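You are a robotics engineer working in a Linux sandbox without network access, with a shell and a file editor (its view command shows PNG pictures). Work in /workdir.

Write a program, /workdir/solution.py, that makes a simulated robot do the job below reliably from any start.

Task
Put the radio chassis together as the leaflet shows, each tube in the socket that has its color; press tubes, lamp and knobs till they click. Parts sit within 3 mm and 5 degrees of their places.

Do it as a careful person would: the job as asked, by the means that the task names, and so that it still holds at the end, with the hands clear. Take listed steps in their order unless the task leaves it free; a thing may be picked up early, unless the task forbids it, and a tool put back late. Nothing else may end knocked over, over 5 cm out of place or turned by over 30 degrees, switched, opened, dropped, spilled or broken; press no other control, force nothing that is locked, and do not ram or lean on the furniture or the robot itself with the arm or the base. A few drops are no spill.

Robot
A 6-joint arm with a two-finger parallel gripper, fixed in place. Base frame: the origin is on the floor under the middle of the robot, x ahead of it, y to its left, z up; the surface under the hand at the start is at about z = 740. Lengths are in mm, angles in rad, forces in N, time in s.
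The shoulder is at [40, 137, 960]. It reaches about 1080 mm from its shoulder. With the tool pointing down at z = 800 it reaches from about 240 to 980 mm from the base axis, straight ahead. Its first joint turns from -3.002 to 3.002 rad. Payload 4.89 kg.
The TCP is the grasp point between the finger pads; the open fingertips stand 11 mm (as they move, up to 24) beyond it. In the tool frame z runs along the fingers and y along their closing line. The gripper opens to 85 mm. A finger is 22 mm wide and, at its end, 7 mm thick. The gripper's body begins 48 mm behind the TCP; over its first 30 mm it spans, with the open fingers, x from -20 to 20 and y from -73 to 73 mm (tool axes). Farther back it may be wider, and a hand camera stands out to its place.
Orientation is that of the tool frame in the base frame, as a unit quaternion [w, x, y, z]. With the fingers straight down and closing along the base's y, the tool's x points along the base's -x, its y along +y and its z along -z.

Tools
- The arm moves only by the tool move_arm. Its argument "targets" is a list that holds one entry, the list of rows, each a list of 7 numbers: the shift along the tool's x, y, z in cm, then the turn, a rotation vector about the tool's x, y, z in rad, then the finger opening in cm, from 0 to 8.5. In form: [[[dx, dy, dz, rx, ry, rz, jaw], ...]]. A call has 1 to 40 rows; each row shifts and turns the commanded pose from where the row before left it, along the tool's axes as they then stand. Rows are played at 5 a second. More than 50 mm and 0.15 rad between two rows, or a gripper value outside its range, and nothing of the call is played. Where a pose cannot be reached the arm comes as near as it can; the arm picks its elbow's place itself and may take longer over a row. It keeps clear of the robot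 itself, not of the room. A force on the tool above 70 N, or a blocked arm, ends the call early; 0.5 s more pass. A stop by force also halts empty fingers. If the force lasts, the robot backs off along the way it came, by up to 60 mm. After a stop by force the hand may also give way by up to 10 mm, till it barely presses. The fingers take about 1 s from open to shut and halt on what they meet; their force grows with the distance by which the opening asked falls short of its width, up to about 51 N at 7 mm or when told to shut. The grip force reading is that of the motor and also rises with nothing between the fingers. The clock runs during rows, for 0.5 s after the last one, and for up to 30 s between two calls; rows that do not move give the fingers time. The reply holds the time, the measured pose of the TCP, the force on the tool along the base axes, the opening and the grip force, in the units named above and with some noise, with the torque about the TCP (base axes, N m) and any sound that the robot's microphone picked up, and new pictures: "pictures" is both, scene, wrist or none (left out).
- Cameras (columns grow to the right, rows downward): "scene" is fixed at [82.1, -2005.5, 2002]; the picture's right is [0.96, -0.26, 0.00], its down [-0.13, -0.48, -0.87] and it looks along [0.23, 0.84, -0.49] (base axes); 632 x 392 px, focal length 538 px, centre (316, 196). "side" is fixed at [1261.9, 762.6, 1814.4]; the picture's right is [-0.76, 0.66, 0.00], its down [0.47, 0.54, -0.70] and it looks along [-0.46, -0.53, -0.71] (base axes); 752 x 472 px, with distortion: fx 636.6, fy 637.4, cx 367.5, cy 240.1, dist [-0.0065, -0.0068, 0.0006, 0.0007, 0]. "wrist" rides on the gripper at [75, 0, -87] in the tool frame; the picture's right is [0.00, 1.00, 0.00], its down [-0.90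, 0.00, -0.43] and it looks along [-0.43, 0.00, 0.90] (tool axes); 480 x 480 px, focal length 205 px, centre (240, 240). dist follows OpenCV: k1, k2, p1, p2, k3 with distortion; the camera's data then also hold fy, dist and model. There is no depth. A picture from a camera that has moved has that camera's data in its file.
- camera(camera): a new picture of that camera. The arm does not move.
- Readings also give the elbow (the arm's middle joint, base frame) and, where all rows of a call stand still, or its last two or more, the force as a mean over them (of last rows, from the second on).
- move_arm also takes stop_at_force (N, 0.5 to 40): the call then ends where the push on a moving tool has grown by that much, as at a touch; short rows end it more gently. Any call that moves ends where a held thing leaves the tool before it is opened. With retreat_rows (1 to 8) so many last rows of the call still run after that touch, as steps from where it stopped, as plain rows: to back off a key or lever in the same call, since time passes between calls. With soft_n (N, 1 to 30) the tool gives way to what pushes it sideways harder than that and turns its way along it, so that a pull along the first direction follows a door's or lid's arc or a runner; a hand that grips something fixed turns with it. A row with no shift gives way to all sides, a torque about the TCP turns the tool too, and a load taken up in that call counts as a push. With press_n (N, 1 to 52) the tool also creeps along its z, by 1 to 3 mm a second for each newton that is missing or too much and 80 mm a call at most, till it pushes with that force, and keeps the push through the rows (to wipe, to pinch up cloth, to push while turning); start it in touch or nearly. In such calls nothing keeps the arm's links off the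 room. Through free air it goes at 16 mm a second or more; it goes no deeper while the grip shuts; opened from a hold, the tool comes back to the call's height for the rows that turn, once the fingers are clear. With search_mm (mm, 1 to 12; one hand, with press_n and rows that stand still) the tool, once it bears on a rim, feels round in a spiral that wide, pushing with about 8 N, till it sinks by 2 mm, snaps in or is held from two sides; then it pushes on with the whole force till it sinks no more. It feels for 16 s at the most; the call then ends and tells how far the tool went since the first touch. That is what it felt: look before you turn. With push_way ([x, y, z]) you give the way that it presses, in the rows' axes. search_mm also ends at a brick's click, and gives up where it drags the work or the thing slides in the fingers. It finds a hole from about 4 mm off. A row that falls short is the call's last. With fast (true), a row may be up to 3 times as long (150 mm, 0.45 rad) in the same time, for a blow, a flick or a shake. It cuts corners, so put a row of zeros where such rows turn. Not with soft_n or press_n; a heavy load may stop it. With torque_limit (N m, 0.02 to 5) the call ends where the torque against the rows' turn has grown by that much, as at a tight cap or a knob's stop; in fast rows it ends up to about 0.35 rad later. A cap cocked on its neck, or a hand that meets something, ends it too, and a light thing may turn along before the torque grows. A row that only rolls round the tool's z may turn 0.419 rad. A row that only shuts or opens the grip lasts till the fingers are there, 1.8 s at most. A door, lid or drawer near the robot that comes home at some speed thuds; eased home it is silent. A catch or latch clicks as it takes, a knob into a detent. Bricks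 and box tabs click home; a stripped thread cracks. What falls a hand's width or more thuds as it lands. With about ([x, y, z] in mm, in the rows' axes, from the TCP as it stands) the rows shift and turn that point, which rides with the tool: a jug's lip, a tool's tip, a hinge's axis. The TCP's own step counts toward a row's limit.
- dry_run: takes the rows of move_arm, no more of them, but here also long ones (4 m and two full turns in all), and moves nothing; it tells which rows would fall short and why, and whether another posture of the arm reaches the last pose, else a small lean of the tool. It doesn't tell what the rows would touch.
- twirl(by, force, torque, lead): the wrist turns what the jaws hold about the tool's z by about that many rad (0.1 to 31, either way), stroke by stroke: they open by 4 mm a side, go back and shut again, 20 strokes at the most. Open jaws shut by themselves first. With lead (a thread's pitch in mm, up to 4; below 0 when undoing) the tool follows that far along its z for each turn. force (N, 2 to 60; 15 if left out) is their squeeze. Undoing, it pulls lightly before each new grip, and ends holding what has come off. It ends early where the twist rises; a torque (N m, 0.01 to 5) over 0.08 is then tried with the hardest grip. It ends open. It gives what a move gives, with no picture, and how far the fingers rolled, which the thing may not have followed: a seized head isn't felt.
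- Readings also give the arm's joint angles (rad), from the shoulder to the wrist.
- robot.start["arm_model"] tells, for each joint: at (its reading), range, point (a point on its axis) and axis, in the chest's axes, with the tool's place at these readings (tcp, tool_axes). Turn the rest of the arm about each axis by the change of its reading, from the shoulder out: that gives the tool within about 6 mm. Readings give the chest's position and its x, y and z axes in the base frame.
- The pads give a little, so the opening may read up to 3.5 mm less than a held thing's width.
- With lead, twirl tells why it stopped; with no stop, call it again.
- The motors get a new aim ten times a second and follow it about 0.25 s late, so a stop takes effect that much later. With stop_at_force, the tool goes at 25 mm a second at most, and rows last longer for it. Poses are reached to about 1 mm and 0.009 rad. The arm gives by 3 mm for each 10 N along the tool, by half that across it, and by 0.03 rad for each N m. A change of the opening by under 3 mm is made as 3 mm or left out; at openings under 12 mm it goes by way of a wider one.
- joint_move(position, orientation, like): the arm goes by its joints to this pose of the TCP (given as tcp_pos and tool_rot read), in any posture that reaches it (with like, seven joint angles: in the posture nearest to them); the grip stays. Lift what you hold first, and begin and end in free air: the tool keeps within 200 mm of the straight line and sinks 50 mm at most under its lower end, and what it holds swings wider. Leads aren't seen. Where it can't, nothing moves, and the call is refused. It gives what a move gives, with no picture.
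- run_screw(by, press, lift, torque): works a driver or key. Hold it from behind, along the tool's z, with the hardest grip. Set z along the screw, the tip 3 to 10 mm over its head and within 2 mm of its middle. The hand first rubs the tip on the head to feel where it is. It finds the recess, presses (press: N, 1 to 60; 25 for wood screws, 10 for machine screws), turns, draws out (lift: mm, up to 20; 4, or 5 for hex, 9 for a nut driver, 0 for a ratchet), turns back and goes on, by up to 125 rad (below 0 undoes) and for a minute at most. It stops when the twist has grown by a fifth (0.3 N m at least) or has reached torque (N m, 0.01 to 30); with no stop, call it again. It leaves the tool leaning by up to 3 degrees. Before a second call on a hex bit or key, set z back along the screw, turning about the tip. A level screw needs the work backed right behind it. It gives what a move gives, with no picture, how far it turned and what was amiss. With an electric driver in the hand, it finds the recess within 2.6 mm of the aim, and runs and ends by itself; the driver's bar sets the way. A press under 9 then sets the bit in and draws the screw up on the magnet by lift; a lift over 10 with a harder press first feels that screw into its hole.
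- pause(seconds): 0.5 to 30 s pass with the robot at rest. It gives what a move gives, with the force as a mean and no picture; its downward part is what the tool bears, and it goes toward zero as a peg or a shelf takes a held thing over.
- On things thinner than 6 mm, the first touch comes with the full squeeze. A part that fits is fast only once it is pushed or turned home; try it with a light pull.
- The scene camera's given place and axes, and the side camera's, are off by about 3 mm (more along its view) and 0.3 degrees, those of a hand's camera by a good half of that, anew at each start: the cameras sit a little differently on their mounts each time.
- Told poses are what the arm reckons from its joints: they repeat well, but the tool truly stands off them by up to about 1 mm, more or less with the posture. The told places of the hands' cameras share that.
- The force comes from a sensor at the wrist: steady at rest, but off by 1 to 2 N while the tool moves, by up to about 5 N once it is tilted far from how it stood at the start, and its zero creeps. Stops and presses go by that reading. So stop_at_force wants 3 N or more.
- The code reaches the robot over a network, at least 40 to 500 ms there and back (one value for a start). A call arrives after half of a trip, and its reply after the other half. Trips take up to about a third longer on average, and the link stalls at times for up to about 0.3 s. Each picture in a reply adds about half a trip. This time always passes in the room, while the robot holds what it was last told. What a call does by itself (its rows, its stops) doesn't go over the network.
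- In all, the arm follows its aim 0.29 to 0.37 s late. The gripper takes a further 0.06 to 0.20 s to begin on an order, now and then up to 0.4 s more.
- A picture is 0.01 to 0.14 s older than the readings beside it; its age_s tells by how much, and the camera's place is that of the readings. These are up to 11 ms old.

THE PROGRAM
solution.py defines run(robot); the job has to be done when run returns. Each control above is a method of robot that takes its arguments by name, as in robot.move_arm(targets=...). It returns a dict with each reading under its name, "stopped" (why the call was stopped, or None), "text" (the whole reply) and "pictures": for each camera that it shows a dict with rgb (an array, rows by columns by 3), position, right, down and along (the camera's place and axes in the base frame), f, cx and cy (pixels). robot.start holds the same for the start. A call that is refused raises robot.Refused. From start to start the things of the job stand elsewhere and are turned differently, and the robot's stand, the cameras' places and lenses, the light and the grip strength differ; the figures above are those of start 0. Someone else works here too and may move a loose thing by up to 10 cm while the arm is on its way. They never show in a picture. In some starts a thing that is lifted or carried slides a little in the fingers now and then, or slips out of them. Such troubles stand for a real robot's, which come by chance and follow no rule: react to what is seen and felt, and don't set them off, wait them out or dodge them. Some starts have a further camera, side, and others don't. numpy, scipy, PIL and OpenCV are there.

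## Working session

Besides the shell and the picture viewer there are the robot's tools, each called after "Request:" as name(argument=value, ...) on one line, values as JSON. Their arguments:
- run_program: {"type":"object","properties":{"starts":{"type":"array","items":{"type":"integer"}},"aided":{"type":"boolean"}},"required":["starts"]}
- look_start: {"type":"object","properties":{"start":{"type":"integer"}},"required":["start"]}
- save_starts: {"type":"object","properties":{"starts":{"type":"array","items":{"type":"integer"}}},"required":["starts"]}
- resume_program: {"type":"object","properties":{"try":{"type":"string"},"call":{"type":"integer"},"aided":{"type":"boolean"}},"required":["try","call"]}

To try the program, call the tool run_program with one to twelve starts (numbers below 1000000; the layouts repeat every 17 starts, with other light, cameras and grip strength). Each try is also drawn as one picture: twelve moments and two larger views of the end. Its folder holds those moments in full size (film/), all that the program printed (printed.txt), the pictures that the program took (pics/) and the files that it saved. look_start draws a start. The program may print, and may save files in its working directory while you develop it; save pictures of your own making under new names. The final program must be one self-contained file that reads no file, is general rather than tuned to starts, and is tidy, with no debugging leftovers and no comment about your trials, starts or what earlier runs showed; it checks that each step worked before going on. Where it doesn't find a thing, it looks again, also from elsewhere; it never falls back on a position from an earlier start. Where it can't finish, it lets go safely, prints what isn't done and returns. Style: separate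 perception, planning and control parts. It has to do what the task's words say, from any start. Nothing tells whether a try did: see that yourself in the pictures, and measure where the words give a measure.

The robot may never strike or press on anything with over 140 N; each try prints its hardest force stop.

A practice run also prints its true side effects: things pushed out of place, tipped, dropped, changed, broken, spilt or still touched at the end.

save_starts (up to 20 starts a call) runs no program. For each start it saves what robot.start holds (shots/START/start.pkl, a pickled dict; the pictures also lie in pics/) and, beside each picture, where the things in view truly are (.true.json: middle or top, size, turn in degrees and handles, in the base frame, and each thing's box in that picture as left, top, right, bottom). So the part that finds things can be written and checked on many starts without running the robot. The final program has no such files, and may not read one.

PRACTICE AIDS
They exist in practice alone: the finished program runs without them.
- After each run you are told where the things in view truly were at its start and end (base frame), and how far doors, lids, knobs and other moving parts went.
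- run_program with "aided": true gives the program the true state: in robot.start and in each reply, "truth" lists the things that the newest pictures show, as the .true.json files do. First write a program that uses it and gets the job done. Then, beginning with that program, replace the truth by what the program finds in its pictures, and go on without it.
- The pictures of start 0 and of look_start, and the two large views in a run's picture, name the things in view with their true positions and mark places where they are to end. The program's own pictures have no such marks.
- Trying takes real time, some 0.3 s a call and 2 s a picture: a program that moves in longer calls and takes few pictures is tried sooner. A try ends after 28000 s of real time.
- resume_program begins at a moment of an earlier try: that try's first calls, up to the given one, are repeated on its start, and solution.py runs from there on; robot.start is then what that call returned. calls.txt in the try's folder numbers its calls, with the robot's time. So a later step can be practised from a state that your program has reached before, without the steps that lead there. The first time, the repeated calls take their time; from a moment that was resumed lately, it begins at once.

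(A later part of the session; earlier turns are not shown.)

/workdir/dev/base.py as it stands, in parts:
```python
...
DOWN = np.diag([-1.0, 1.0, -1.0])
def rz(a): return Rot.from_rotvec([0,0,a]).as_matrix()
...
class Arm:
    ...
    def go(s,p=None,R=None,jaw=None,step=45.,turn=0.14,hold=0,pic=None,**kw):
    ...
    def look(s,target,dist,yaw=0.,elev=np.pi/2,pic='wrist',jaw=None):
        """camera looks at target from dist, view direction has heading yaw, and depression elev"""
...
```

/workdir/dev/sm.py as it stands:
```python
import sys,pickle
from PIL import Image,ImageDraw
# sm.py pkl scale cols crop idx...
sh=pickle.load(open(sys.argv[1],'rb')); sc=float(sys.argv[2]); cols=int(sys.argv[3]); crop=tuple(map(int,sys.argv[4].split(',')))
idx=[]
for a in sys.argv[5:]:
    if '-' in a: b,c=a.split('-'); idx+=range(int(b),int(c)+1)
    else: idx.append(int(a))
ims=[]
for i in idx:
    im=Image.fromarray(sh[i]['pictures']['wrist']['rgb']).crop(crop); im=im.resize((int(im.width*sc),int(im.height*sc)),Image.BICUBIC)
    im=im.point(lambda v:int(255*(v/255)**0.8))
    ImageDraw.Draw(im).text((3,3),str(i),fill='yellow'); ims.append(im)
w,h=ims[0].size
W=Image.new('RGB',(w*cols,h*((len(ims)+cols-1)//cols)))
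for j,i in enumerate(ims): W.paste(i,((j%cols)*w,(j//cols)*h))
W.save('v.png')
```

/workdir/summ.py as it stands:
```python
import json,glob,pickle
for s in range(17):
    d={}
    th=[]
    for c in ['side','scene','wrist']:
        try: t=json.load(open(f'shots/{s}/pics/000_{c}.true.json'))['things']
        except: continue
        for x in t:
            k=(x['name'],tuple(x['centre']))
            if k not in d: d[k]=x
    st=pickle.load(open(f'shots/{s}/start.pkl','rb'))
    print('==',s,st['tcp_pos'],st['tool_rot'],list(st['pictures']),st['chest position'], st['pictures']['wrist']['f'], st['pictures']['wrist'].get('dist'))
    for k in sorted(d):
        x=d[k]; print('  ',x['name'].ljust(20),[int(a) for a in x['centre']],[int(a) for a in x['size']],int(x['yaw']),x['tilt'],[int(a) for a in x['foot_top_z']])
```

```bash
cd /workdir && python summ.py; python - <<'E'
import pickle
st=pickle.load(open('shots/0/start.pkl','rb'))
print(st['arm_model'])
print(st['text'])
E
cat shots/0/pics/000_side.true.json | head -c 3000
```

```text
== 0 [523.0, 202.0, 1069.2] [0.0, 0.0, 1.0, 0.0] ['scene', 'wrist', 'side'] [0.2, 0.0, 960.0] 205.1 None
   black radio tube     [615, 313, 791] [38, 38, 90] -90 0 [746, 836]
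   coil can             [506, -276, 776] [28, 28, 60] 109 0 [746, 806]
   coil can             [714, -463, 776] [28, 28, 60] -73 0 [746, 806]
   dial lamp            [546, 194, 753] [14, 14, 30] 0 90 [744, 761]
   dial plate           [610, -355, 760] [176, 50, 5] -90 0 [758, 763]
   filter capacitor     [615, 157, 779] [21, 21, 66] -90 0 [746, 812]
   gold radio tube      [778, 164, 755] [29, 29, 78] 134 88 [732, 777]
   green radio tube     [685, 157, 779] [27, 27, 66] -90 0 [746, 812]
   large tuning knob    [552, -269, 755] [32, 32, 18] -179 0 [746, 764]
   radio chassis        [784, -60, 785] [300, 180, 91] -89 0 [740, 831]
   radio speaker        [686, -297, 788] [82, 31, 84] -90 2 [745, 830]
   red radio tube       [574, 245, 760] [29, 29, 78] 25 88 [742, 779]
   small radio knob     [614, -478, 753] [25, 25, 18] -114 20 [739, 767]
   tube shield          [494, 317, 773] [41, 39, 58] -180 14 [740, 806]
   tube shield          [513, 120, 773] [41, 39, 58] -142 14 [739, 807]
   white radio tube     [685, 235, 789] [35, 35, 86] -90 0 [746, 832]
== 1 [506.1, 240.6, 1001.0] [0.001, -0.001, 1.0, -0.001] ['scene', 'wrist', 'side'] [0.0, -0.2, 960.0] 205.1 None
   black radio tube     [615, 213, 791] [38, 38, 90] -90 0 [746, 836]
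   coil can             [639, -607, 754] [28, 28, 60] 26 90 [740, 768]
   coil can             [706, -525, 776] [28, 28, 60] 63 0 [746, 806]
   dial lamp            [501, 12, 747] [14, 14, 30] 180 90 [740, 754]
   dial plate           [610, -455, 760] [176, 50, 5] -90 0 [758, 763]
   filter capacitor     [572, 122, 779] [21, 21, 66] 107 0 [746, 812]
   gold radio tube      [763, 209, 755] [29, 29, 78] -12 88 [732, 777]
   green radio tube     [685, 57, 779] [27, 27, 66] -90 0 [746, 812]
   large tuning knob    [538, -358, 755] [32, 32, 18] -76 0 [746, 764]
   radio chassis        [788, -166, 785] [300, 180, 91] -95 0 [740, 831]
   radio speaker        [686, -397, 788] [82, 31, 84] -90 2 [745, 830]
   red radio tube       [685, 213, 785] [29, 29, 78] -90 0 [746, 824]
   small radio knob     [495, -542, 752] [25, 25, 18] 155 17 [739, 766]
   tube shield          [507, 100, 775] [41, 39, 58] 147 0 [746, 804]
   tube shield          [509, 223, 775] [41, 39, 58] 50 0 [746, 804]
   white radio tube     [791, 103, 758] [35, 35, 86] 139 84 [728, 787]
== 2 [539.5, 149.9, 1006.1] [0.0, -0.001, 1.0, 0.002] ['scene', 'wrist', 'side'] [0.1, 0.0, 960.0] 205.1 None
   black radio tube     [615, 213, 791] [38, 38, 90] -90 0 [746, 836]
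   coil can             [682, -545, 776] [28, 28, 60] -90 0 [746, 806]
   coil can             [682, -483, 776] [28, 28, 60] -90 0 [746, 806]
   dial lamp            [528, 29, 753] [14, 14, 30] -179 90 [744, 761]
   dial plate           [610, -455, 760] [176, 50, 5] -90 0 [758, 763]
   filter capacitor     [615, 57, 779] [21, 21, 66] -90 0 [746, 812]
   gold radio tube      [615, 135, 785] [29, 29, 78] -90 0 [746, 824]
   green radio tube     [685, 57, 779] [27, 27, 66] -90 0 [746, 812]
   large tuning knob    [500, -388, 754] [32, 32, 18] 73 19 [739, 769]
   radio chassis        [780, -160, 785] [300, 180, 91] -95 0 [740, 831]
   radio speaker        [686, -397, 788] [82, 31, 84] -90 2 [745, 830]
   red radio tube       [734, 71, 754] [29, 29, 78] -7 88 [736, 772]
   small radio knob     [537, -511, 755] [25, 25, 18] 105 0 [746, 764]
   tube shield          [508, 183, 775] [41, 39, 58] -9 0 [746, 804]
   tube shield          [513, 257, 772] [41, 39, 58] 11 11 [739, 806]
   white radio tube     [746, 153, 757] [35, 35, 86] -17 90 [737, 778]
== 3 [546.7, -68.9, 1012.0] [0.0, 0.0, 1.0, 0.0] ['scene', 'wrist', 'side'] [0.1, -0.2, 959.8] 205.1 None
   black radio tube     [615, 213, 791] [38, 38, 90] -90 0 [746, 836]
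   coil can             [524, -520, 776] [28, 28, 60] -143 0 [746, 806]
   coil can             [568, -302, 754] [28, 28, 60] -13 90 [740, 768]
   dial lamp            [678, 270, 747] [14, 14, 30] 91 90 [738, 755]
   dial plate           [610, -455, 760] [176, 50, 5] -90 0 [758, 763]
   filter capacitor     [580, 28, 779] [21, 21, 66] -62 0 [746, 812]
   gold radio tube      [615, 135, 785] [29, 29, 78] -90 0 [746, 824]
   green radio tube     [745, 183, 753] [27, 27, 66] 15 89 [735, 772]
   large tuning knob    [498, -439, 753] [32, 32, 18] -103 17 [739, 768]
   radio chassis        [804, -167, 785] [300, 180, 91] -90 0 [740, 831]
   radio speaker        [625, -266, 757] [82, 31, 84] 0 127 [719, 795]
   red radio tube       [685, 213, 785] [29, 29, 78] -90 0 [746, 824]
   small radio knob     [680, -574, 754] [25, 25, 18] 31 30 [737, 770]
   tube shield          [489, 160, 772] [41, 39, 58] 31 11 [739, 806]
   tube shield          [517, 84, 775] [41, 39, 58] -100 0 [746, 804]
   white radio tube     [813, 77, 758] [35, 35, 86] 177 84 [734, 781]
== 4 [460.1, -273.2, 1001.5] [-0.001, 0.001, 1.0, 0.0] ['scene', 'wrist', 'side'] [-0.1, 0.1, 960.1] 205.1 None
   black radio tube     [665, 263, 791] [38, 38, 90] -90 0 [746, 836]
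   coil can             [574, -432, 776] [28, 28, 60] -28 0 [746, 806]
   coil can             [735, -451, 776] [28, 28, 60] -14 0 [746, 806]
   dial lamp            [559, 189, 753] [14, 14, 30] -52 90 [746, 760]
   dial plate           [660, -405, 760] [176, 50, 5] -90 0 [758, 763]
   filter capacitor     [665, 107, 779] [21, 21, 66] -90 0 [746, 812]
   gold radio tube      [665, 185, 785] [29, 29, 78] -90 0 [746, 824]
   green radio tube     [827, 174, 753] [27, 27, 66] 143 89 [734, 773]
   large tuning knob    [596, -284, 754] [32, 32, 18] 107 19 [739, 769]
   radio chassis        [857, -102, 785] [300, 180, 91] -94 0 [740, 831]
   radio speaker        [736, -347, 788] [82, 31, 84] -90 2 [745, 830]
   red radio tube       [735, 263, 785] [29, 29, 78] -90 0 [746, 824]
   small radio knob     [637, -530, 752] [25, 25, 18] -2 18 [740, 765]
   tube shield          [588, 77, 775] [41, 39, 58] 81 0 [746, 804]
   tube shield          [597, 293, 775] [41, 39, 58] 44 0 [746, 804]
   white radio tube     [847, 111, 758] [35, 35, 86] 150 90 [733, 782]
== 5 [553.2, 89.8, 1049.8] [0.0, 0.0, 1.0, 0.0] ['scene', 'wrist', 'side'] [-0.0, -0.2, 960.1] 205.1 None
   black radio tube     [892, 326, 762] [38, 38, 90] 19 98 [737, 787]
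   coil can             [752, -520, 754] [28, 28, 60] 32 90 [740, 768]
   coil can             [832, -445, 776] [28, 28, 60] -90 0 [746, 806]
   dial lamp            [821, 367, 747] [14, 14, 30] 93 90 [738, 755]
   dial plate           [760, -355, 760] [176, 50, 5] -90 0 [758, 763]
   filter capacitor     [897, 259, 773] [21, 21, 66] 145 0 [740, 806]
   gold radio tube      [765, 235, 785] [29, 29, 78] -90 0 [746, 824]
   green radio tube     [895, 200, 753] [27, 27, 66] -177 89 [737, 770]
   large tuning knob    [661, -294, 755] [32, 32, 18] -145 0 [746, 764]
   radio chassis        [947, -60, 785] [300, 180, 91] -94 0 [740, 831]
   radio speaker        [836, -297, 788] [82, 31, 84] -90 2 [745, 830]
   red radio tube       [834, 313, 785] [29, 29, 78] -90 0 [746, 824]
   small radio knob     [701, -356, 755] [25, 25, 18] 92 0 [746, 764]
   tube shield          [680, 133, 775] [41, 39, 58] -160 0 [746, 804]
   tube shield          [700, 270, 775] [41, 39, 58] 12 0 [746, 804]
   white radio tube     [835, 235, 789] [35, 35, 86] -90 0 [746, 832]
== 6 [410.1, -320.3, 1067.7] [0.0, 0.0, 1.0, 0.0] ['scene', 'wrist', 'side'] [-0.0, -0.2, 960.0] 205.1 None
   black radio tube     [715, 313, 791] [38, 38, 90] -90 0 [746, 836]
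   coil can             [782, -383, 776] [28, 28, 60] -90 0 [746, 806]
   coil can             [793, -457, 776] [28, 28, 60] 26 0 [746, 806]
   dial lamp            [589, 272, 747] [14, 14, 30] 169 90 [738, 755]
   dial plate           [710, -355, 760] [176, 50, 5] -90 0 [758, 763]
   filter capacitor     [665, 231, 779] [21, 21, 66] 179 0 [746, 812]
   gold radio tube      [887, 330, 755] [29, 29, 78] -171 88 [733, 776]
   green radio tube     [845, 255, 755] [27, 27, 66] 50 97 [732, 777]
   large tuning knob    [631, -379, 755] [32, 32, 18] 176 0 [746, 764]
   radio chassis        [896, -63, 785] [300, 180, 91] -90 0 [740, 831]
   radio speaker        [786, -297, 788] [82, 31, 84] -90 2 [745, 830]
   red radio tube       [785, 313, 785] [29, 29, 78] -90 0 [746, 824]
   small radio knob     [647, -231, 752] [25, 25, 18] -33 20 [738, 767]
   tube shield          [608, 204, 775] [41, 39, 58] 18 0 [746, 804]
   tube shield          [610, 361, 772] [41, 39, 58] 109 10 [740, 805]
   white radio tube     [785, 235, 789] [35, 35, 86] -90 0 [746, 832]
== 7 [489.5, 307.2, 1027.9] [-0.001, -0.001, 1.0, 0.001] ['scene', 'wrist', 'side'] [-0.1, -0.0, 960.0] 205.1 None
   black radio tube     [715, 263, 791] [38, 38, 90] -90 0 [746, 836]
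   coil can             [782, -433, 776] [28, 28, 60] -90 0 [746, 806]
   coil can             [801, -481, 776] [28, 28, 60] -96 0 [746, 806]
   dial lamp            [665, 73, 753] [14, 14, 30] 102 90 [744, 761]
   dial plate           [710, -405, 760] [176, 50, 5] -90 0 [758, 763]
   filter capacitor     [838, 142, 773] [21, 21, 66] 128 0 [740, 806]
   gold radio tube      [674, 203, 760] [29, 29, 78] 4 88 [742, 779]
   green radio tube     [785, 107, 779] [27, 27, 66] -90 0 [746, 812]
   large tuning knob    [594, -342, 753] [32, 32, 18] -24 14 [739, 766]
   radio chassis        [899, -115, 785] [300, 180, 91] -91 0 [740, 831]
   radio speaker        [786, -347, 788] [82, 31, 84] -90 2 [745, 830]
   red radio tube       [785, 263, 785] [29, 29, 78] -90 0 [746, 824]
   small radio knob     [598, -402, 753] [25, 25, 18] -173 21 [739, 766]
   tube shield          [613, 136, 775] [41, 39, 58] 140 0 [746, 804]
   tube shield          [647, 266, 775] [41, 39, 58] -81 0 [746, 804]
   white radio tube     [872, 199, 758] [35, 35, 86] -54 90 [734, 781]
== 8 [547.1, 230.6, 1042.0] [0.0, -0.001, 1.0, 0.0] ['scene', 'wrist', 'side'] [0.0, -0.1, 960.2] 205.1 None
   black radio tube     [869, 434, 759] [38, 38, 90] -148 90 [736, 782]
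   coil can             [534, -462, 754] [28, 28, 60] -179 90 [740, 768]
   coil can             [743, -344, 776] [28, 28, 60] -72 0 [746, 806]
   dial lamp            [549, 276, 749] [14, 14, 30] -120 103 [737, 761]
   dial plate           [660, -305, 760] [176, 50, 5] -90 0 [758, 763]
   filter capacitor     [665, 207, 779] [21, 21, 66] -90 0 [746, 812]
   gold radio tube      [665, 285, 785] [29, 29, 78] -90 0 [746, 824]
   green radio tube     [602, 235, 759] [27, 27, 66] -92 89 [742, 777]
   large tuning knob    [668, -178, 752] [32, 32, 18] 18 13 [739, 766]
   radio chassis        [847, -3, 785] [300, 180, 91] -92 0 [740, 831]
   radio speaker        [736, -247, 788] [82, 31, 84] -90 2 [745, 830]
   red radio tube       [797, 240, 755] [29, 29, 78] 7 88 [735, 774]
   small radio knob     [575, -362, 755] [25, 25, 18] -107 0 [746, 764]
   tube shield          [558, 169, 772] [41, 39, 58] -109 12 [739, 806]
   tube shield          [590, 378, 775] [41, 39, 58] -44 0 [746, 804]
   white radio tube     [863, 322, 758] [35, 35, 86] 179 90 [735, 780]
== 9 [517.4, -341.9, 1077.2] [0.0, -0.001, 1.0, 0.0] ['scene', 'wrist', 'side'] [-0.1, -0.0, 960.0] 205.1 None
   black radio tube     [765, 313, 791] [38, 38, 90] -90 0 [746, 836]
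   coil can             [832, -445, 776] [28, 28, 60] -90 0 [746, 806]
   coil can             [832, -383, 776] [28, 28, 60] -90 0 [746, 806]
   dial lamp            [669, 212, 753] [14, 14, 30] 46 90 [744, 761]
   dial plate           [760, -355, 760] [176, 50, 5] -90 0 [758, 763]
   filter capacitor     [801, 179, 779] [21, 21, 66] -147 0 [746, 812]
   gold radio tube      [898, 315, 755] [29, 29, 78] 18 88 [737, 772]
   green radio tube     [924, 202, 753] [27, 27, 66] 126 89 [734, 773]
   large tuning knob    [646, -346, 753] [32, 32, 18] -103 15 [739, 766]
   radio chassis        [939, -58, 785] [300, 180, 91] -87 0 [740, 831]
   radio speaker        [836, -297, 788] [82, 31, 84] -90 2 [745, 830]
   red radio tube       [941, 132, 755] [29, 29, 78] 144 88 [737, 772]
   small radio knob     [656, -465, 755] [25, 25, 18] -7 0 [746, 764]
   tube shield          [688, 347, 775] [41, 39, 58] 157 0 [746, 804]
   tube shield          [690, 160, 775] [41, 39, 58] -90 0 [746, 804]
   white radio tube     [835, 235, 789] [35, 35, 86] -90 0 [746, 832]
== 10 [430.3, -165.7, 1029.5] [0.0, -0.001, 1.0, 0.0] ['scene', 'wrist', 'side'] [0.0, 0.2, 959.9] 205.1 None
   black radio tube     [665, 313, 791] [38, 38, 90] -90 0 [746, 836]
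   coil can             [564, -372, 776] [28, 28, 60] 164 0 [746, 806]
   coil can             [719, -385, 776] [28, 28, 60] -89 0 [746, 806]
   dial lamp            [598, 209, 753] [14, 14, 30] 53 90 [745, 761]
   dial plate           [647, -358, 760] [176, 50, 5] -89 0 [758, 763]
   filter capacitor     [616, 240, 779] [21, 21, 66] 4 0 [746, 812]
   gold radio tube      [787, 166, 754] [29, 29, 78] -28 88 [736, 773]
   green radio tube     [735, 157, 779] [27, 27, 66] -90 0 [746, 812]
   large tuning knob    [585, -249, 755] [32, 32, 18] 64 0 [746, 764]
   radio chassis        [822, -68, 785] [300, 180, 91] -87 0 [740, 831]
   radio speaker        [722, -299, 788] [82, 31, 84] -89 2 [745, 830]
   red radio tube       [735, 313, 785] [29, 29, 78] -90 0 [746, 824]
   small radio knob     [576, -432, 755] [25, 25, 18] -89 0 [746, 764]
   tube shield          [586, 107, 773] [41, 39, 58] -47 13 [738, 807]
   tube shield          [586, 333, 775] [41, 39, 58] -91 0 [746, 804]
   white radio tube     [787, 292, 758] [35, 35, 86] 172 90 [734, 782]
== 11 [512.3, 305.7, 1007.6] [0.0, 0.0, 1.0, 0.0] ['scene', 'wrist', 'side'] [-0.1, 0.0, 960.2] 205.1 None
   black radio tube     [615, 163, 791] [38, 38, 90] -90 0 [746, 836]
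   coil can             [628, -677, 754] [28, 28, 60] -139 90 [740, 768]
   coil can             [682, -595, 776] [28, 28, 60] -90 0 [746, 806]
   dial lamp            [509, 102, 753] [14, 14, 30] -32 90 [746, 760]
   dial plate           [610, -505, 760] [176, 50, 5] -90 0 [758, 763]
   filter capacitor     [580, -21, 779] [21, 21, 66] -133 0 [746, 812]
   gold radio tube      [615, 85, 785] [29, 29, 78] -90 0 [746, 824]
   green radio tube     [746, 167, 753] [27, 27, 66] -136 89 [739, 767]
   large tuning knob    [521, -435, 755] [32, 32, 18] -99 0 [746, 764]
   radio chassis        [799, -212, 785] [300, 180, 91] -86 0 [740, 831]
   radio speaker        [574, -317, 757] [82, 31, 84] 4 127 [719, 795]
   red radio tube       [749, 57, 754] [29, 29, 78] 67 88 [738, 771]
   small radio knob     [500, -608, 754] [25, 25, 18] -43 26 [738, 769]
   tube shield          [510, 21, 775] [41, 39, 58] 75 0 [746, 804]
   tube shield          [517, 167, 775] [41, 39, 58] 89 0 [746, 804]
   white radio tube     [685, 85, 789] [35, 35, 86] -90 0 [746, 832]
== 12 [562.2, 137.9, 1099.2] [0.0, 0.0, 1.0, 0.0] ['scene', 'wrist', 'side'] [0.1, -0.0, 960.0] 205.1 None
   black radio tube     [665, 263, 791] [38, 38, 90] -90 0 [746, 836]
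   coil can             [732, -495, 776] [28, 28, 60] -90 0 [746, 806]
   coil can             [753, -451, 776] [28, 28, 60] -6 0 [746, 806]
   dial lamp            [612, 73, 753] [14, 14, 30] -61 90 [744, 761]
   dial plate           [660, -405, 760] [176, 50, 5] -90 0 [758, 763]
   filter capacitor     [702, 117, 779] [21, 21, 66] -168 0 [746, 812]
   gold radio tube      [665, 185, 785] [29, 29, 78] -90 0 [746, 824]
   green radio tube     [842, 62, 753] [27, 27, 66] 137 89 [734, 772]
   large tuning knob    [547, -303, 753] [32, 32, 18] -63 16 [738, 768]
   radio chassis        [819, -116, 785] [300, 180, 91] -93 0 [740, 831]
   radio speaker        [736, -347, 788] [82, 31, 84] -90 2 [745, 830]
   red radio tube       [735, 263, 785] [29, 29, 78] -90 0 [746, 824]
   small radio knob     [566, -519, 755] [25, 25, 18] -156 0 [746, 764]
   tube shield          [544, 119, 773] [41, 39, 58] -103 14 [739, 807]
   tube shield          [544, 303, 772] [41, 39, 58] -2 9 [739, 805]
   white radio tube     [866, 204, 758] [35, 35, 86] -160 84 [728, 787]
== 13 [442.4, 407.6, 1066.1] [0.0, 0.0, 1.0, 0.0] ['scene', 'wrist', 'side'] [0.1, -0.0, 960.0] 205.1 None
   black radio tube     [715, 363, 791] [38, 38, 90] -90 0 [746, 836]
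   coil can             [749, -427, 776] [28, 28, 60] -177 0 [746, 806]
   coil can             [853, -383, 754] [28, 28, 60] -3 90 [740, 768]
   dial lamp            [590, 179, 747] [14, 14, 30] 167 90 [737, 757]
   dial plate           [708, -314, 760] [176, 50, 5] -89 0 [758, 763]
   filter capacitor     [657, 334, 779] [21, 21, 66] 169 0 [746, 812]
   gold radio tube      [786, 284, 785] [29, 29, 78] 130 0 [746, 824]
   green radio tube     [848, 255, 754] [27, 27, 66] 59 97 [735, 774]
   large tuning knob    [614, -265, 755] [32, 32, 18] 107 0 [746, 764]
   radio chassis        [887, -13, 785] [300, 180, 91] -93 0 [740, 831]
   radio speaker        [782, -254, 788] [82, 31, 84] -89 2 [745, 830]
   red radio tube       [785, 363, 785] [29, 29, 78] -90 0 [746, 824]
   small radio knob     [657, -426, 755] [25, 25, 18] -152 0 [746, 764]
   tube shield          [606, 401, 772] [41, 39, 58] -159 11 [739, 806]
   tube shield          [649, 242, 775] [41, 39, 58] -80 0 [746, 804]
   white radio tube     [855, 338, 758] [35, 35, 86] -4 90 [736, 779]
== 14 [473.5, 351.4, 1029.2] [-0.001, 0.0, 1.0, 0.0] ['scene', 'wrist', 'side'] [-0.1, 0.1, 959.7] 205.1 None
   black radio tube     [615, 263, 791] [38, 38, 90] -90 0 [746, 836]
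   coil can             [643, -564, 754] [28, 28, 60] -38 90 [740, 768]
   coil can             [682, -433, 776] [28, 28, 60] -90 0 [746, 806]
   dial lamp            [540, 185, 761] [14, 14, 30] -90 0 [746, 776]
   dial plate           [610, -405, 760] [176, 50, 5] -90 0 [758, 763]
   filter capacitor     [580, 181, 779] [21, 21, 66] -131 0 [746, 812]
   gold radio tube      [738, 273, 754] [29, 29, 78] 5 88 [736, 773]
   green radio tube     [746, 156, 753] [27, 27, 66] -32 89 [737, 770]
   large tuning knob    [516, -294, 755] [32, 32, 18] 141 0 [746, 764]
   radio chassis        [795, -113, 785] [300, 180, 91] -84 0 [740, 831]
   radio speaker        [686, -347, 788] [82, 31, 84] -90 2 [745, 830]
   red radio tube       [748, 203, 754] [29, 29, 78] -47 88 [733, 776]
   small radio knob     [540, -493, 755] [25, 25, 18] 58 0 [746, 764]
   tube shield          [536, 122, 775] [41, 39, 58] 125 0 [746, 804]
   tube shield          [540, 260, 775] [41, 39, 58] -90 0 [746, 804]
   white radio tube     [685, 185, 789] [35, 35, 86] -90 0 [746, 832]
== 15 [626.8, 121.4, 1016.2] [0.0, 0.0, 1.0, 0.0] ['scene', 'wrist', 'side'] [-0.0, -0.2, 959.9] 205.1 None
   black radio tube     [570, 110, 766] [38, 38, 90] -166 92 [745, 787]
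   coil can             [711, -495, 776] [28, 28, 60] -171 0 [746, 806]
   coil can             [752, -552, 754] [28, 28, 60] -170 90 [740, 768]
   dial lamp            [530, 182, 753] [14, 14, 30] -68 90 [744, 761]
   dial plate           [610, -455, 760] [176, 50, 5] -90 0 [758, 763]
   filter capacitor     [556, 33, 779] [21, 21, 66] -95 0 [746, 812]
   gold radio tube      [743, 77, 755] [29, 29, 78] -81 88 [738, 771]
   green radio tube     [685, 57, 779] [27, 27, 66] -90 0 [746, 812]
   large tuning knob    [509, -459, 755] [32, 32, 18] -70 0 [746, 764]
   radio chassis        [769, -161, 785] [300, 180, 91] -95 0 [740, 831]
   radio speaker        [686, -397, 788] [82, 31, 84] -90 2 [745, 830]
   red radio tube       [734, 222, 754] [29, 29, 78] 149 88 [736, 773]
   small radio knob     [534, -542, 755] [25, 25, 18] 145 0 [746, 764]
   tube shield          [495, 238, 772] [41, 39, 58] -105 12 [740, 805]
   tube shield          [509, 87, 775] [41, 39, 58] 103 0 [746, 804]
   white radio tube     [685, 135, 789] [35, 35, 86] -90 0 [746, 832]
== 16 [544.9, -274.2, 1043.8] [0.0, 0.0, 1.0, 0.0] ['scene', 'wrist', 'side'] [0.0, -0.0, 960.0] 205.1 None
   black radio tube     [795, 269, 791] [38, 38, 90] 76 0 [746, 836]
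   coil can             [832, -433, 776] [28, 28, 60] -90 0 [746, 806]
   coil can             [857, -510, 776] [28, 28, 60] -25 0 [746, 806]
   dial lamp            [697, 63, 747] [14, 14, 30] 141 90 [740, 754]
   dial plate           [760, -405, 760] [176, 50, 5] -90 0 [758, 763]
   filter capacitor     [758, 113, 779] [21, 21, 66] -91 0 [746, 812]
   gold radio tube      [713, 219, 760] [29, 29, 78] 11 88 [742, 779]
   green radio tube     [828, 112, 779] [27, 27, 66] -91 0 [746, 812]
   large tuning knob    [695, -405, 755] [32, 32, 18] 89 0 [746, 764]
   radio chassis        [951, -123, 785] [300, 180, 91] -90 0 [740, 831]
   radio speaker        [836, -347, 788] [82, 31, 84] -90 2 [745, 830]
   red radio tube       [933, 93, 755] [29, 29, 78] 126 88 [733, 776]
   small radio knob     [648, -457, 753] [25, 25, 18] 57 22 [738, 768]
   tube shield          [654, 276, 775] [41, 39, 58] 85 0 [746, 804]
   tube shield          [669, 144, 775] [41, 39, 58] -91 0 [746, 804]
   white radio tube     [829, 190, 789] [35, 35, 86] -91 0 [746, 832]
{'at': [0.14277, 0.00506, 0.0, 1.75528, 1.75999, 1.5708, 0.14329], 'range': [[-2.96706, 2.96706], [-1.65806, 1.95477], [0.0, 0.0], [0.03491, 2.86234], [-1.15192, 4.76475], [-2.96706, 2.96706], [-3.05433, 3.05433]], 'point': [[60.0, 0.0, 0.0], [40.4, 136.6, 0.0], [40.4, 136.6, 0.0], [61.1, 7.2, 425.0], [442.2, 62.0, 351.2], [424.1, 187.7, 351.2], [523.1, 202.0, 251.2]], 'axis': [[0.0, 0.0, 1.0], [-0.1423, 0.9898, 0.0], [0.0, 0.0, 0.0], [-0.1423, 0.9898, 0.0], [0.1423, -0.9898, 0.0], [-0.9898, -0.1423, 0.0002], [-0.0002, 0.0, -1.0]], 'slides': [False, False, False, False, False, False, False], 'tcp': [523.0, 202.0, 109.1], 'tool_axes': [[-1.0, 0.0005, 0.0002], [0.0005, 1.0, 0.0], [-0.0002, 0.0, -1.0]]}
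t: 0.0
tcp_pos: [523.0, 202.0, 1069.2]
tool_rot: [0.0, 0.0, 1.0, 0.0]
contact_force: [-0.2, 0.0, 0.0]
moment: [0.01, -0.03, 0.0]
gripper_width: 85.1
gripper_force: 0.1
joint angles: [0.143, 0.005, 0.0, 1.756, 1.759, 1.571, 0.143]
elbow: [61.0, 7.0, 1385.1]
chest position: [0.2, 0.0, 960.0]
chest axes: [[1.0, 0.0, 0.0], [0.0, 1.0, 0.0], [0.0, 0.0, 1.0]]
{"time_s": 0.0, "things": [{"name": "radio chassis", "centre": [784.0, -60.0, 785.0], "size": [300.0, 180.0, 91.0], "yaw": -89.0, "tilt": 0, "foot_top_z": [740.0, 831.0], "box": [213, 214, 360, 345]}, {"name": "tube shield", "centre": [494.0, 317.0, 773.0], "size": [41.0, 39.0, 58.0], "yaw": -180.0, "tilt": 14, "foot_top_z": [740.0, 806.0], "box": [490, 290, 518, 324]}, {"name": "coil can", "centre": [506.0, -276.0, 776.0], "size": [28.0, 28.0, 60.0], "yaw": 109.0, "tilt": 0, "foot_top_z": [746.0, 806.0], "box": [316, 159, 331, 186]}, {"name": "tube shield", "centre": [513.0, 120.0, 773.0], "size": [41.0, 39.0, 58.0], "yaw": -142.0, "tilt": 14, "foot_top_z": [739.0, 807.0], "box": [421, 244, 441, 275]}, {"name": "coil can", "centre": [714.0, -463.0, 776.0], "size": [28.0, 28.0, 60.0], "yaw": -73.0, "tilt": 0, "foot_top_z": [746.0, 806.0], "box": [206, 158, 225, 184]}, {"name": "filter capacitor", "centre": [615.0, 157.0, 779.0], "size": [21.0, 21.0, 66.0], "yaw": -90.0, "tilt": 0, "foot_top_z": [746.0, 812.0], "box": [404, 276, 414, 302]}, {"name": "radio speaker", "centre": [686.0, -297.0, 788.0], "size": [82.0, 31.0, 84.0], "yaw": -90.0, "tilt": 2, "foot_top_z": [745.0, 830.0], "box": [252, 172, 276, 211]}, {"name": "dial plate", "centre": [610.0, -355.0, 760.0], "size": [176.0, 50.0, 5.0], "yaw": -90.0, "tilt": 0, "foot_top_z": [758.0, 763.0], "box": [246, 159, 302, 201]}, {"name": "gold radio tube", "centre": [778.0, 164.0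, 755.0], "size": [29.0, 29.0, 78.0], "yaw": 134.0, "tilt": 88, "foot_top_z": [732.0, 777.0], "box": [344, 322, 361, 359]}, {"name": "red radio tube", "centre": [574.0, 245.0, 760.0], "size": [29.0, 29.0, 78.0], "yaw": 25.0, "tilt": 88, "foot_top_z": [742.0, 779.0], "box": [434, 299, 470, 320]}, {"name": "green radio tube", "centre": [685.0, 157.0, 779.0], "size": [27.0, 27.0, 66.0], "yaw": -90.0, "tilt": 0, "foot_top_z": [746.0, 812.0], "box": [378, 294, 391, 320]}, {"name": "white radio tube", "centre": [685.0, 235.0, 789.0], "size": [35.0, 35.0, 86.0], "yaw": -90.0, "tilt": 0, "foot_top_z": [746.0, 832.0], "box": [402, 311, 420, 344]}, {"name": "black radio tube", "centre": [615.0, 313.0, 791.0], "size": [38.0, 38.0, 90.0], "yaw": -90.0, "tilt": 0, "foot_top_z": [746.0, 836.0], "box": [454, 315, 474, 349]}, {"name": "dial lamp", "centre": [546.0, 194.0, 753.0], "size": [14.0, 14.0, 30.0], "yaw": 0.0, "tilt": 90, "foot_top_z": [744.0, 761.0], "box": [437, 286, 450, 298]}, {"name": "small radio knob", "centre": [614.0, -478.0, 753.0], "size": [25.0, 25.0, 18.0], "yaw": -114.0, "tilt": 20, "foot_top_z": [739.0, 767.0], "box": [241, 155, 252, 165]}, {"name": "large tuning knob", "centre": [552.0, -269.0, 755.0], "size": [32.0, 32.0, 18.0], "yaw": -179.0, "tilt": 0, "foot_top_z": [746.0, 764.0], "box": [305, 182, 318, 195]}]}
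```

View /workdir/start0/pics/000_side.png

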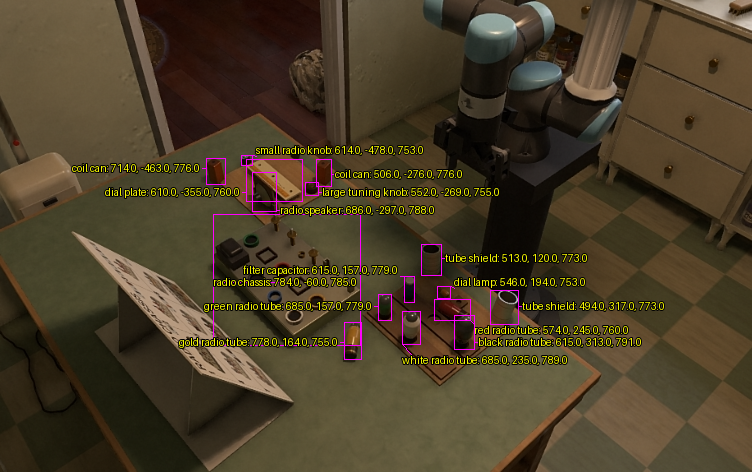

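```bash
cd /workdir && python dev/sm.py runs/005_start20/shots.pkl 1.0 3 0,0,480,400 1 6 18 24 36 42; ls runs/*; ls runs/002_start0/pics | head -30
```

```text
runs/002_start0:
calls.txt
film
film.png
pics
printed.txt
shots.pkl
solution.py

runs/003_start0:
calls.txt
film
film.png
pics
printed.txt
shots.pkl
solution.py

runs/005_start20:
calls.txt
film
film.png
pics
printed.txt
shots.pkl
solution.py

runs/006_start20:
calls.txt
film
film.png
pics
printed.txt
shots.pkl
solution.py

runs/007_start20:
calls.txt
film
film.png
pics
printed.txt
solution.py

runs/007_start5:
calls.txt
film
film.png
pics
printed.txt
solution.py
000_scene.json
000_scene.png
000_side.json
000_side.png
000_wrist.json
000_wrist.png
001_wrist.json
001_wrist.png
002_wrist.json
002_wrist.png
003_wrist.json
003_wrist.png
005_wrist.json
005_wrist.png
006_wrist.json
006_wrist.png
007_wrist.json
007_wrist.png
009_wrist.json
009_wrist.png
010_wrist.json
010_wrist.png
012_wrist.json
012_wrist.png
013_wrist.json
013_wrist.png
016_wrist.json
016_wrist.png
```

View /workdir/v.png

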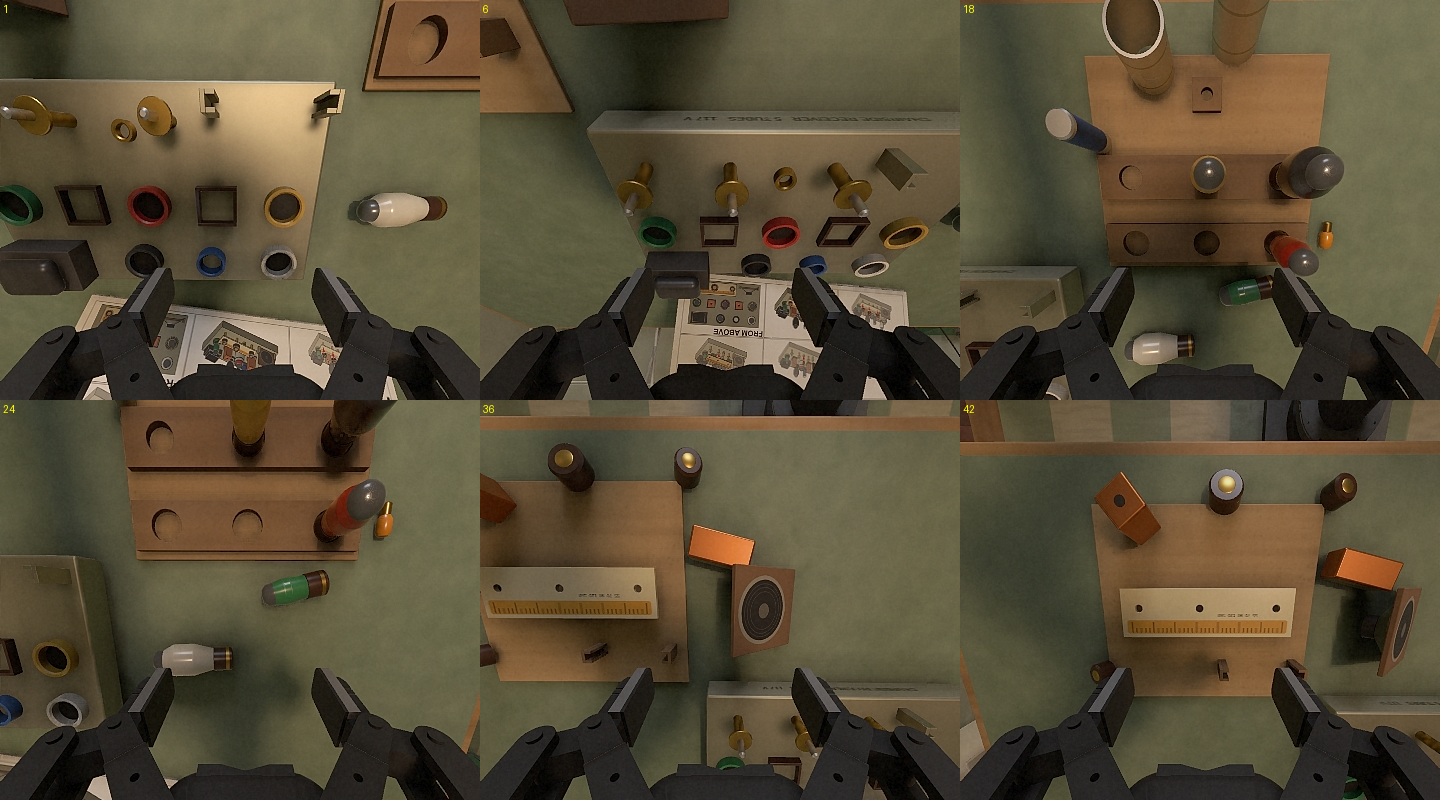

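```bash
cd /workdir && df -h . | tail -1 && cp dev/base.py solution.py && cat >> solution.py <<'E'
import cv2
def run(robot):
    a=Arm(robot); truth={}
    def note(r):
        t=r.get('truth') or []
        if isinstance(t,dict): t=t.get('things',[])
        for x in t: truth[(x['name'],tuple(x['centre']))]=x
    note(robot.start)
    a.go([a.p[0],a.p[1],max(a.p[2],1000)])
    for k,(rad,n) in enumerate(((555,5),(735,6),(900,7))):
        for ang in np.radians(np.linspace(-48,38,n))[::1 if k%2 else -1]:
            note(a.go([rad*np.cos(ang),rad*np.sin(ang),945],rz(ang)@DOWN,85,pic='wrist'))
    c=[np.array(k[1]) for k in truth if k[0]=='radio chassis'][0]; c[2]=785
    c=c+[-25,0,0]
    for yaw,elev,d in ((0,1.25,230),(1.2,1.2,230),(0,.95,250),(-1.2,1.2,230),(-.3,1.5,230)):
        if c[0]>850 and elev>1.1: elev-=.15
        note(a.look(c,d,yaw,elev))
    for s in a.shots:
        s['pictures']={'wrist':dict(s['pictures']['wrist'])}
        w=s['pictures']['wrist']; w['rgb']=cv2.imencode('.png',w['rgb'])[1]; s.pop('truth',None)
    st={k:v for k,v in robot.start.items() if k!='pictures'}
    pickle.dump(dict(shots=a.shots,truth=list(truth.values()),start=st),open('survey.pkl','wb'))
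    print(len(truth))
E
```

```text
/dev/vda        252G  1.7G   80G   2% /
```

Request:
run_program(starts=[102], aided=true)

```text
start 102: the program ran to its end; ended at 61 s after 24 calls; force stops 0; side effects: none; picture: runs/008_start102/film.png
truly, at the start (base frame, mm): radio chassis middle [784.0, -60.0, 785.0], turned -89.0 degrees; tube shield middle [494.0, 317.0, 773.0], turned -180.0 degrees; coil can middle [506.0, -276.0, 776.0], turned 109.0 degrees; tube shield middle [513.0, 120.0, 773.0], turned -142.0 degrees; coil can middle [714.0, -463.0, 776.0], turned -73.0 degrees; filter capacitor middle [615.0, 157.0, 779.0], turned -90.0 degrees; radio speaker middle [686.0, -297.0, 788.0], turned -90.0 degrees; dial plate middle [610.0, -355.0, 760.0], turned -90.0 degrees; gold radio tube middle [778.0, 164.0, 755.0], turned 134.0 degrees; red radio tube middle [574.0, 245.0, 760.0], turned 25.0 degrees; green radio tube middle [685.0, 157.0, 779.0], turned -90.0 degrees; white radio tube middle [685.0, 235.0, 789.0], turned -90.0 degrees; black radio tube middle [615.0, 313.0, 791.0], turned -90.0 degrees; dial lamp middle [546.0, 194.0, 753.0], turned 0.0 degrees; small radio knob middle [614.0, -478.0, 753.0], turned -114.0 degrees; large tuning knob middle [552.0, -269.0, 755.0], turned -179.0 degrees
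truly, at the end (base frame, mm): radio chassis middle [784.0, -60.0, 785.0], turned -89.0 degrees; tube shield middle [494.0, 317.0, 773.0], turned -180.0 degrees; coil can middle [506.0, -276.0, 776.0], turned 109.0 degrees; tube shield middle [513.0, 120.0, 773.0], turned -142.0 degrees; coil can middle [714.0, -463.0, 776.0], turned -73.0 degrees; filter capacitor middle [615.0, 157.0, 779.0], turned -90.0 degrees; radio speaker middle [686.0, -297.0, 788.0], turned -90.0 degrees; dial plate middle [610.0, -355.0, 760.0], turned -90.0 degrees; gold radio tube middle [778.0, 164.0, 755.0], turned 134.0 degrees; red radio tube middle [574.0, 245.0, 760.0], turned 25.0 degrees; green radio tube middle [685.0, 157.0, 779.0], turned -90.0 degrees; white radio tube middle [685.0, 235.0, 789.0], turned -90.0 degrees; black radio tube middle [615.0, 313.0, 791.0], turned -90.0 degrees; dial lamp middle [546.0, 194.0, 753.0], turned 0.0 degrees; small radio knob middle [614.0, -478.0, 753.0], turned -114.0 degrees; large tuning knob middle [552.0, -269.0, 755.0], turned -179.0 degrees
16
```

```bash
cd /workdir && ls runs/008_start102 && cat runs/008_start102/printed.txt && cat > dev/sv.py <<'E'
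import pickle,cv2,glob,numpy as np
def load(start):
    f=sorted(glob.glob(f'/workdir/runs/*_start{start}/survey.pkl'))[-1]
    d=pickle.load(open(f,'rb'))
    for s in d['shots']:
        w=s['pictures']['wrist']; w['rgb']=cv2.imdecode(w['rgb'],1)
    return d
def sheet(ims,cols,path='/workdir/v.png',gamma=0.8):
    h,w=ims[0].shape[:2]; n=-(-len(ims)//cols)*cols
    ims=list(ims)+[ims[0]*0]*(n-len(ims))
    im=np.vstack([np.hstack(ims[i:i+cols]) for i in range(0,n,cols)])
    cv2.imwrite(path,(255*(im[...,::-1]/255.)**gamma).astype(np.uint8))
E
python - <<'E'
import sys; sys.path.insert(0,'/workdir/dev')
from sv import *
d=load(102)
sheet([cv2.resize(s['pictures']['wrist']['rgb'][:380],None,fx=.55,fy=.55,interpolation=cv2.INTER_AREA) for s in d['shots']],6)
E
```

```text
calls.txt
film
film.png
pics
printed.txt
solution.py
survey.pkl
16
```

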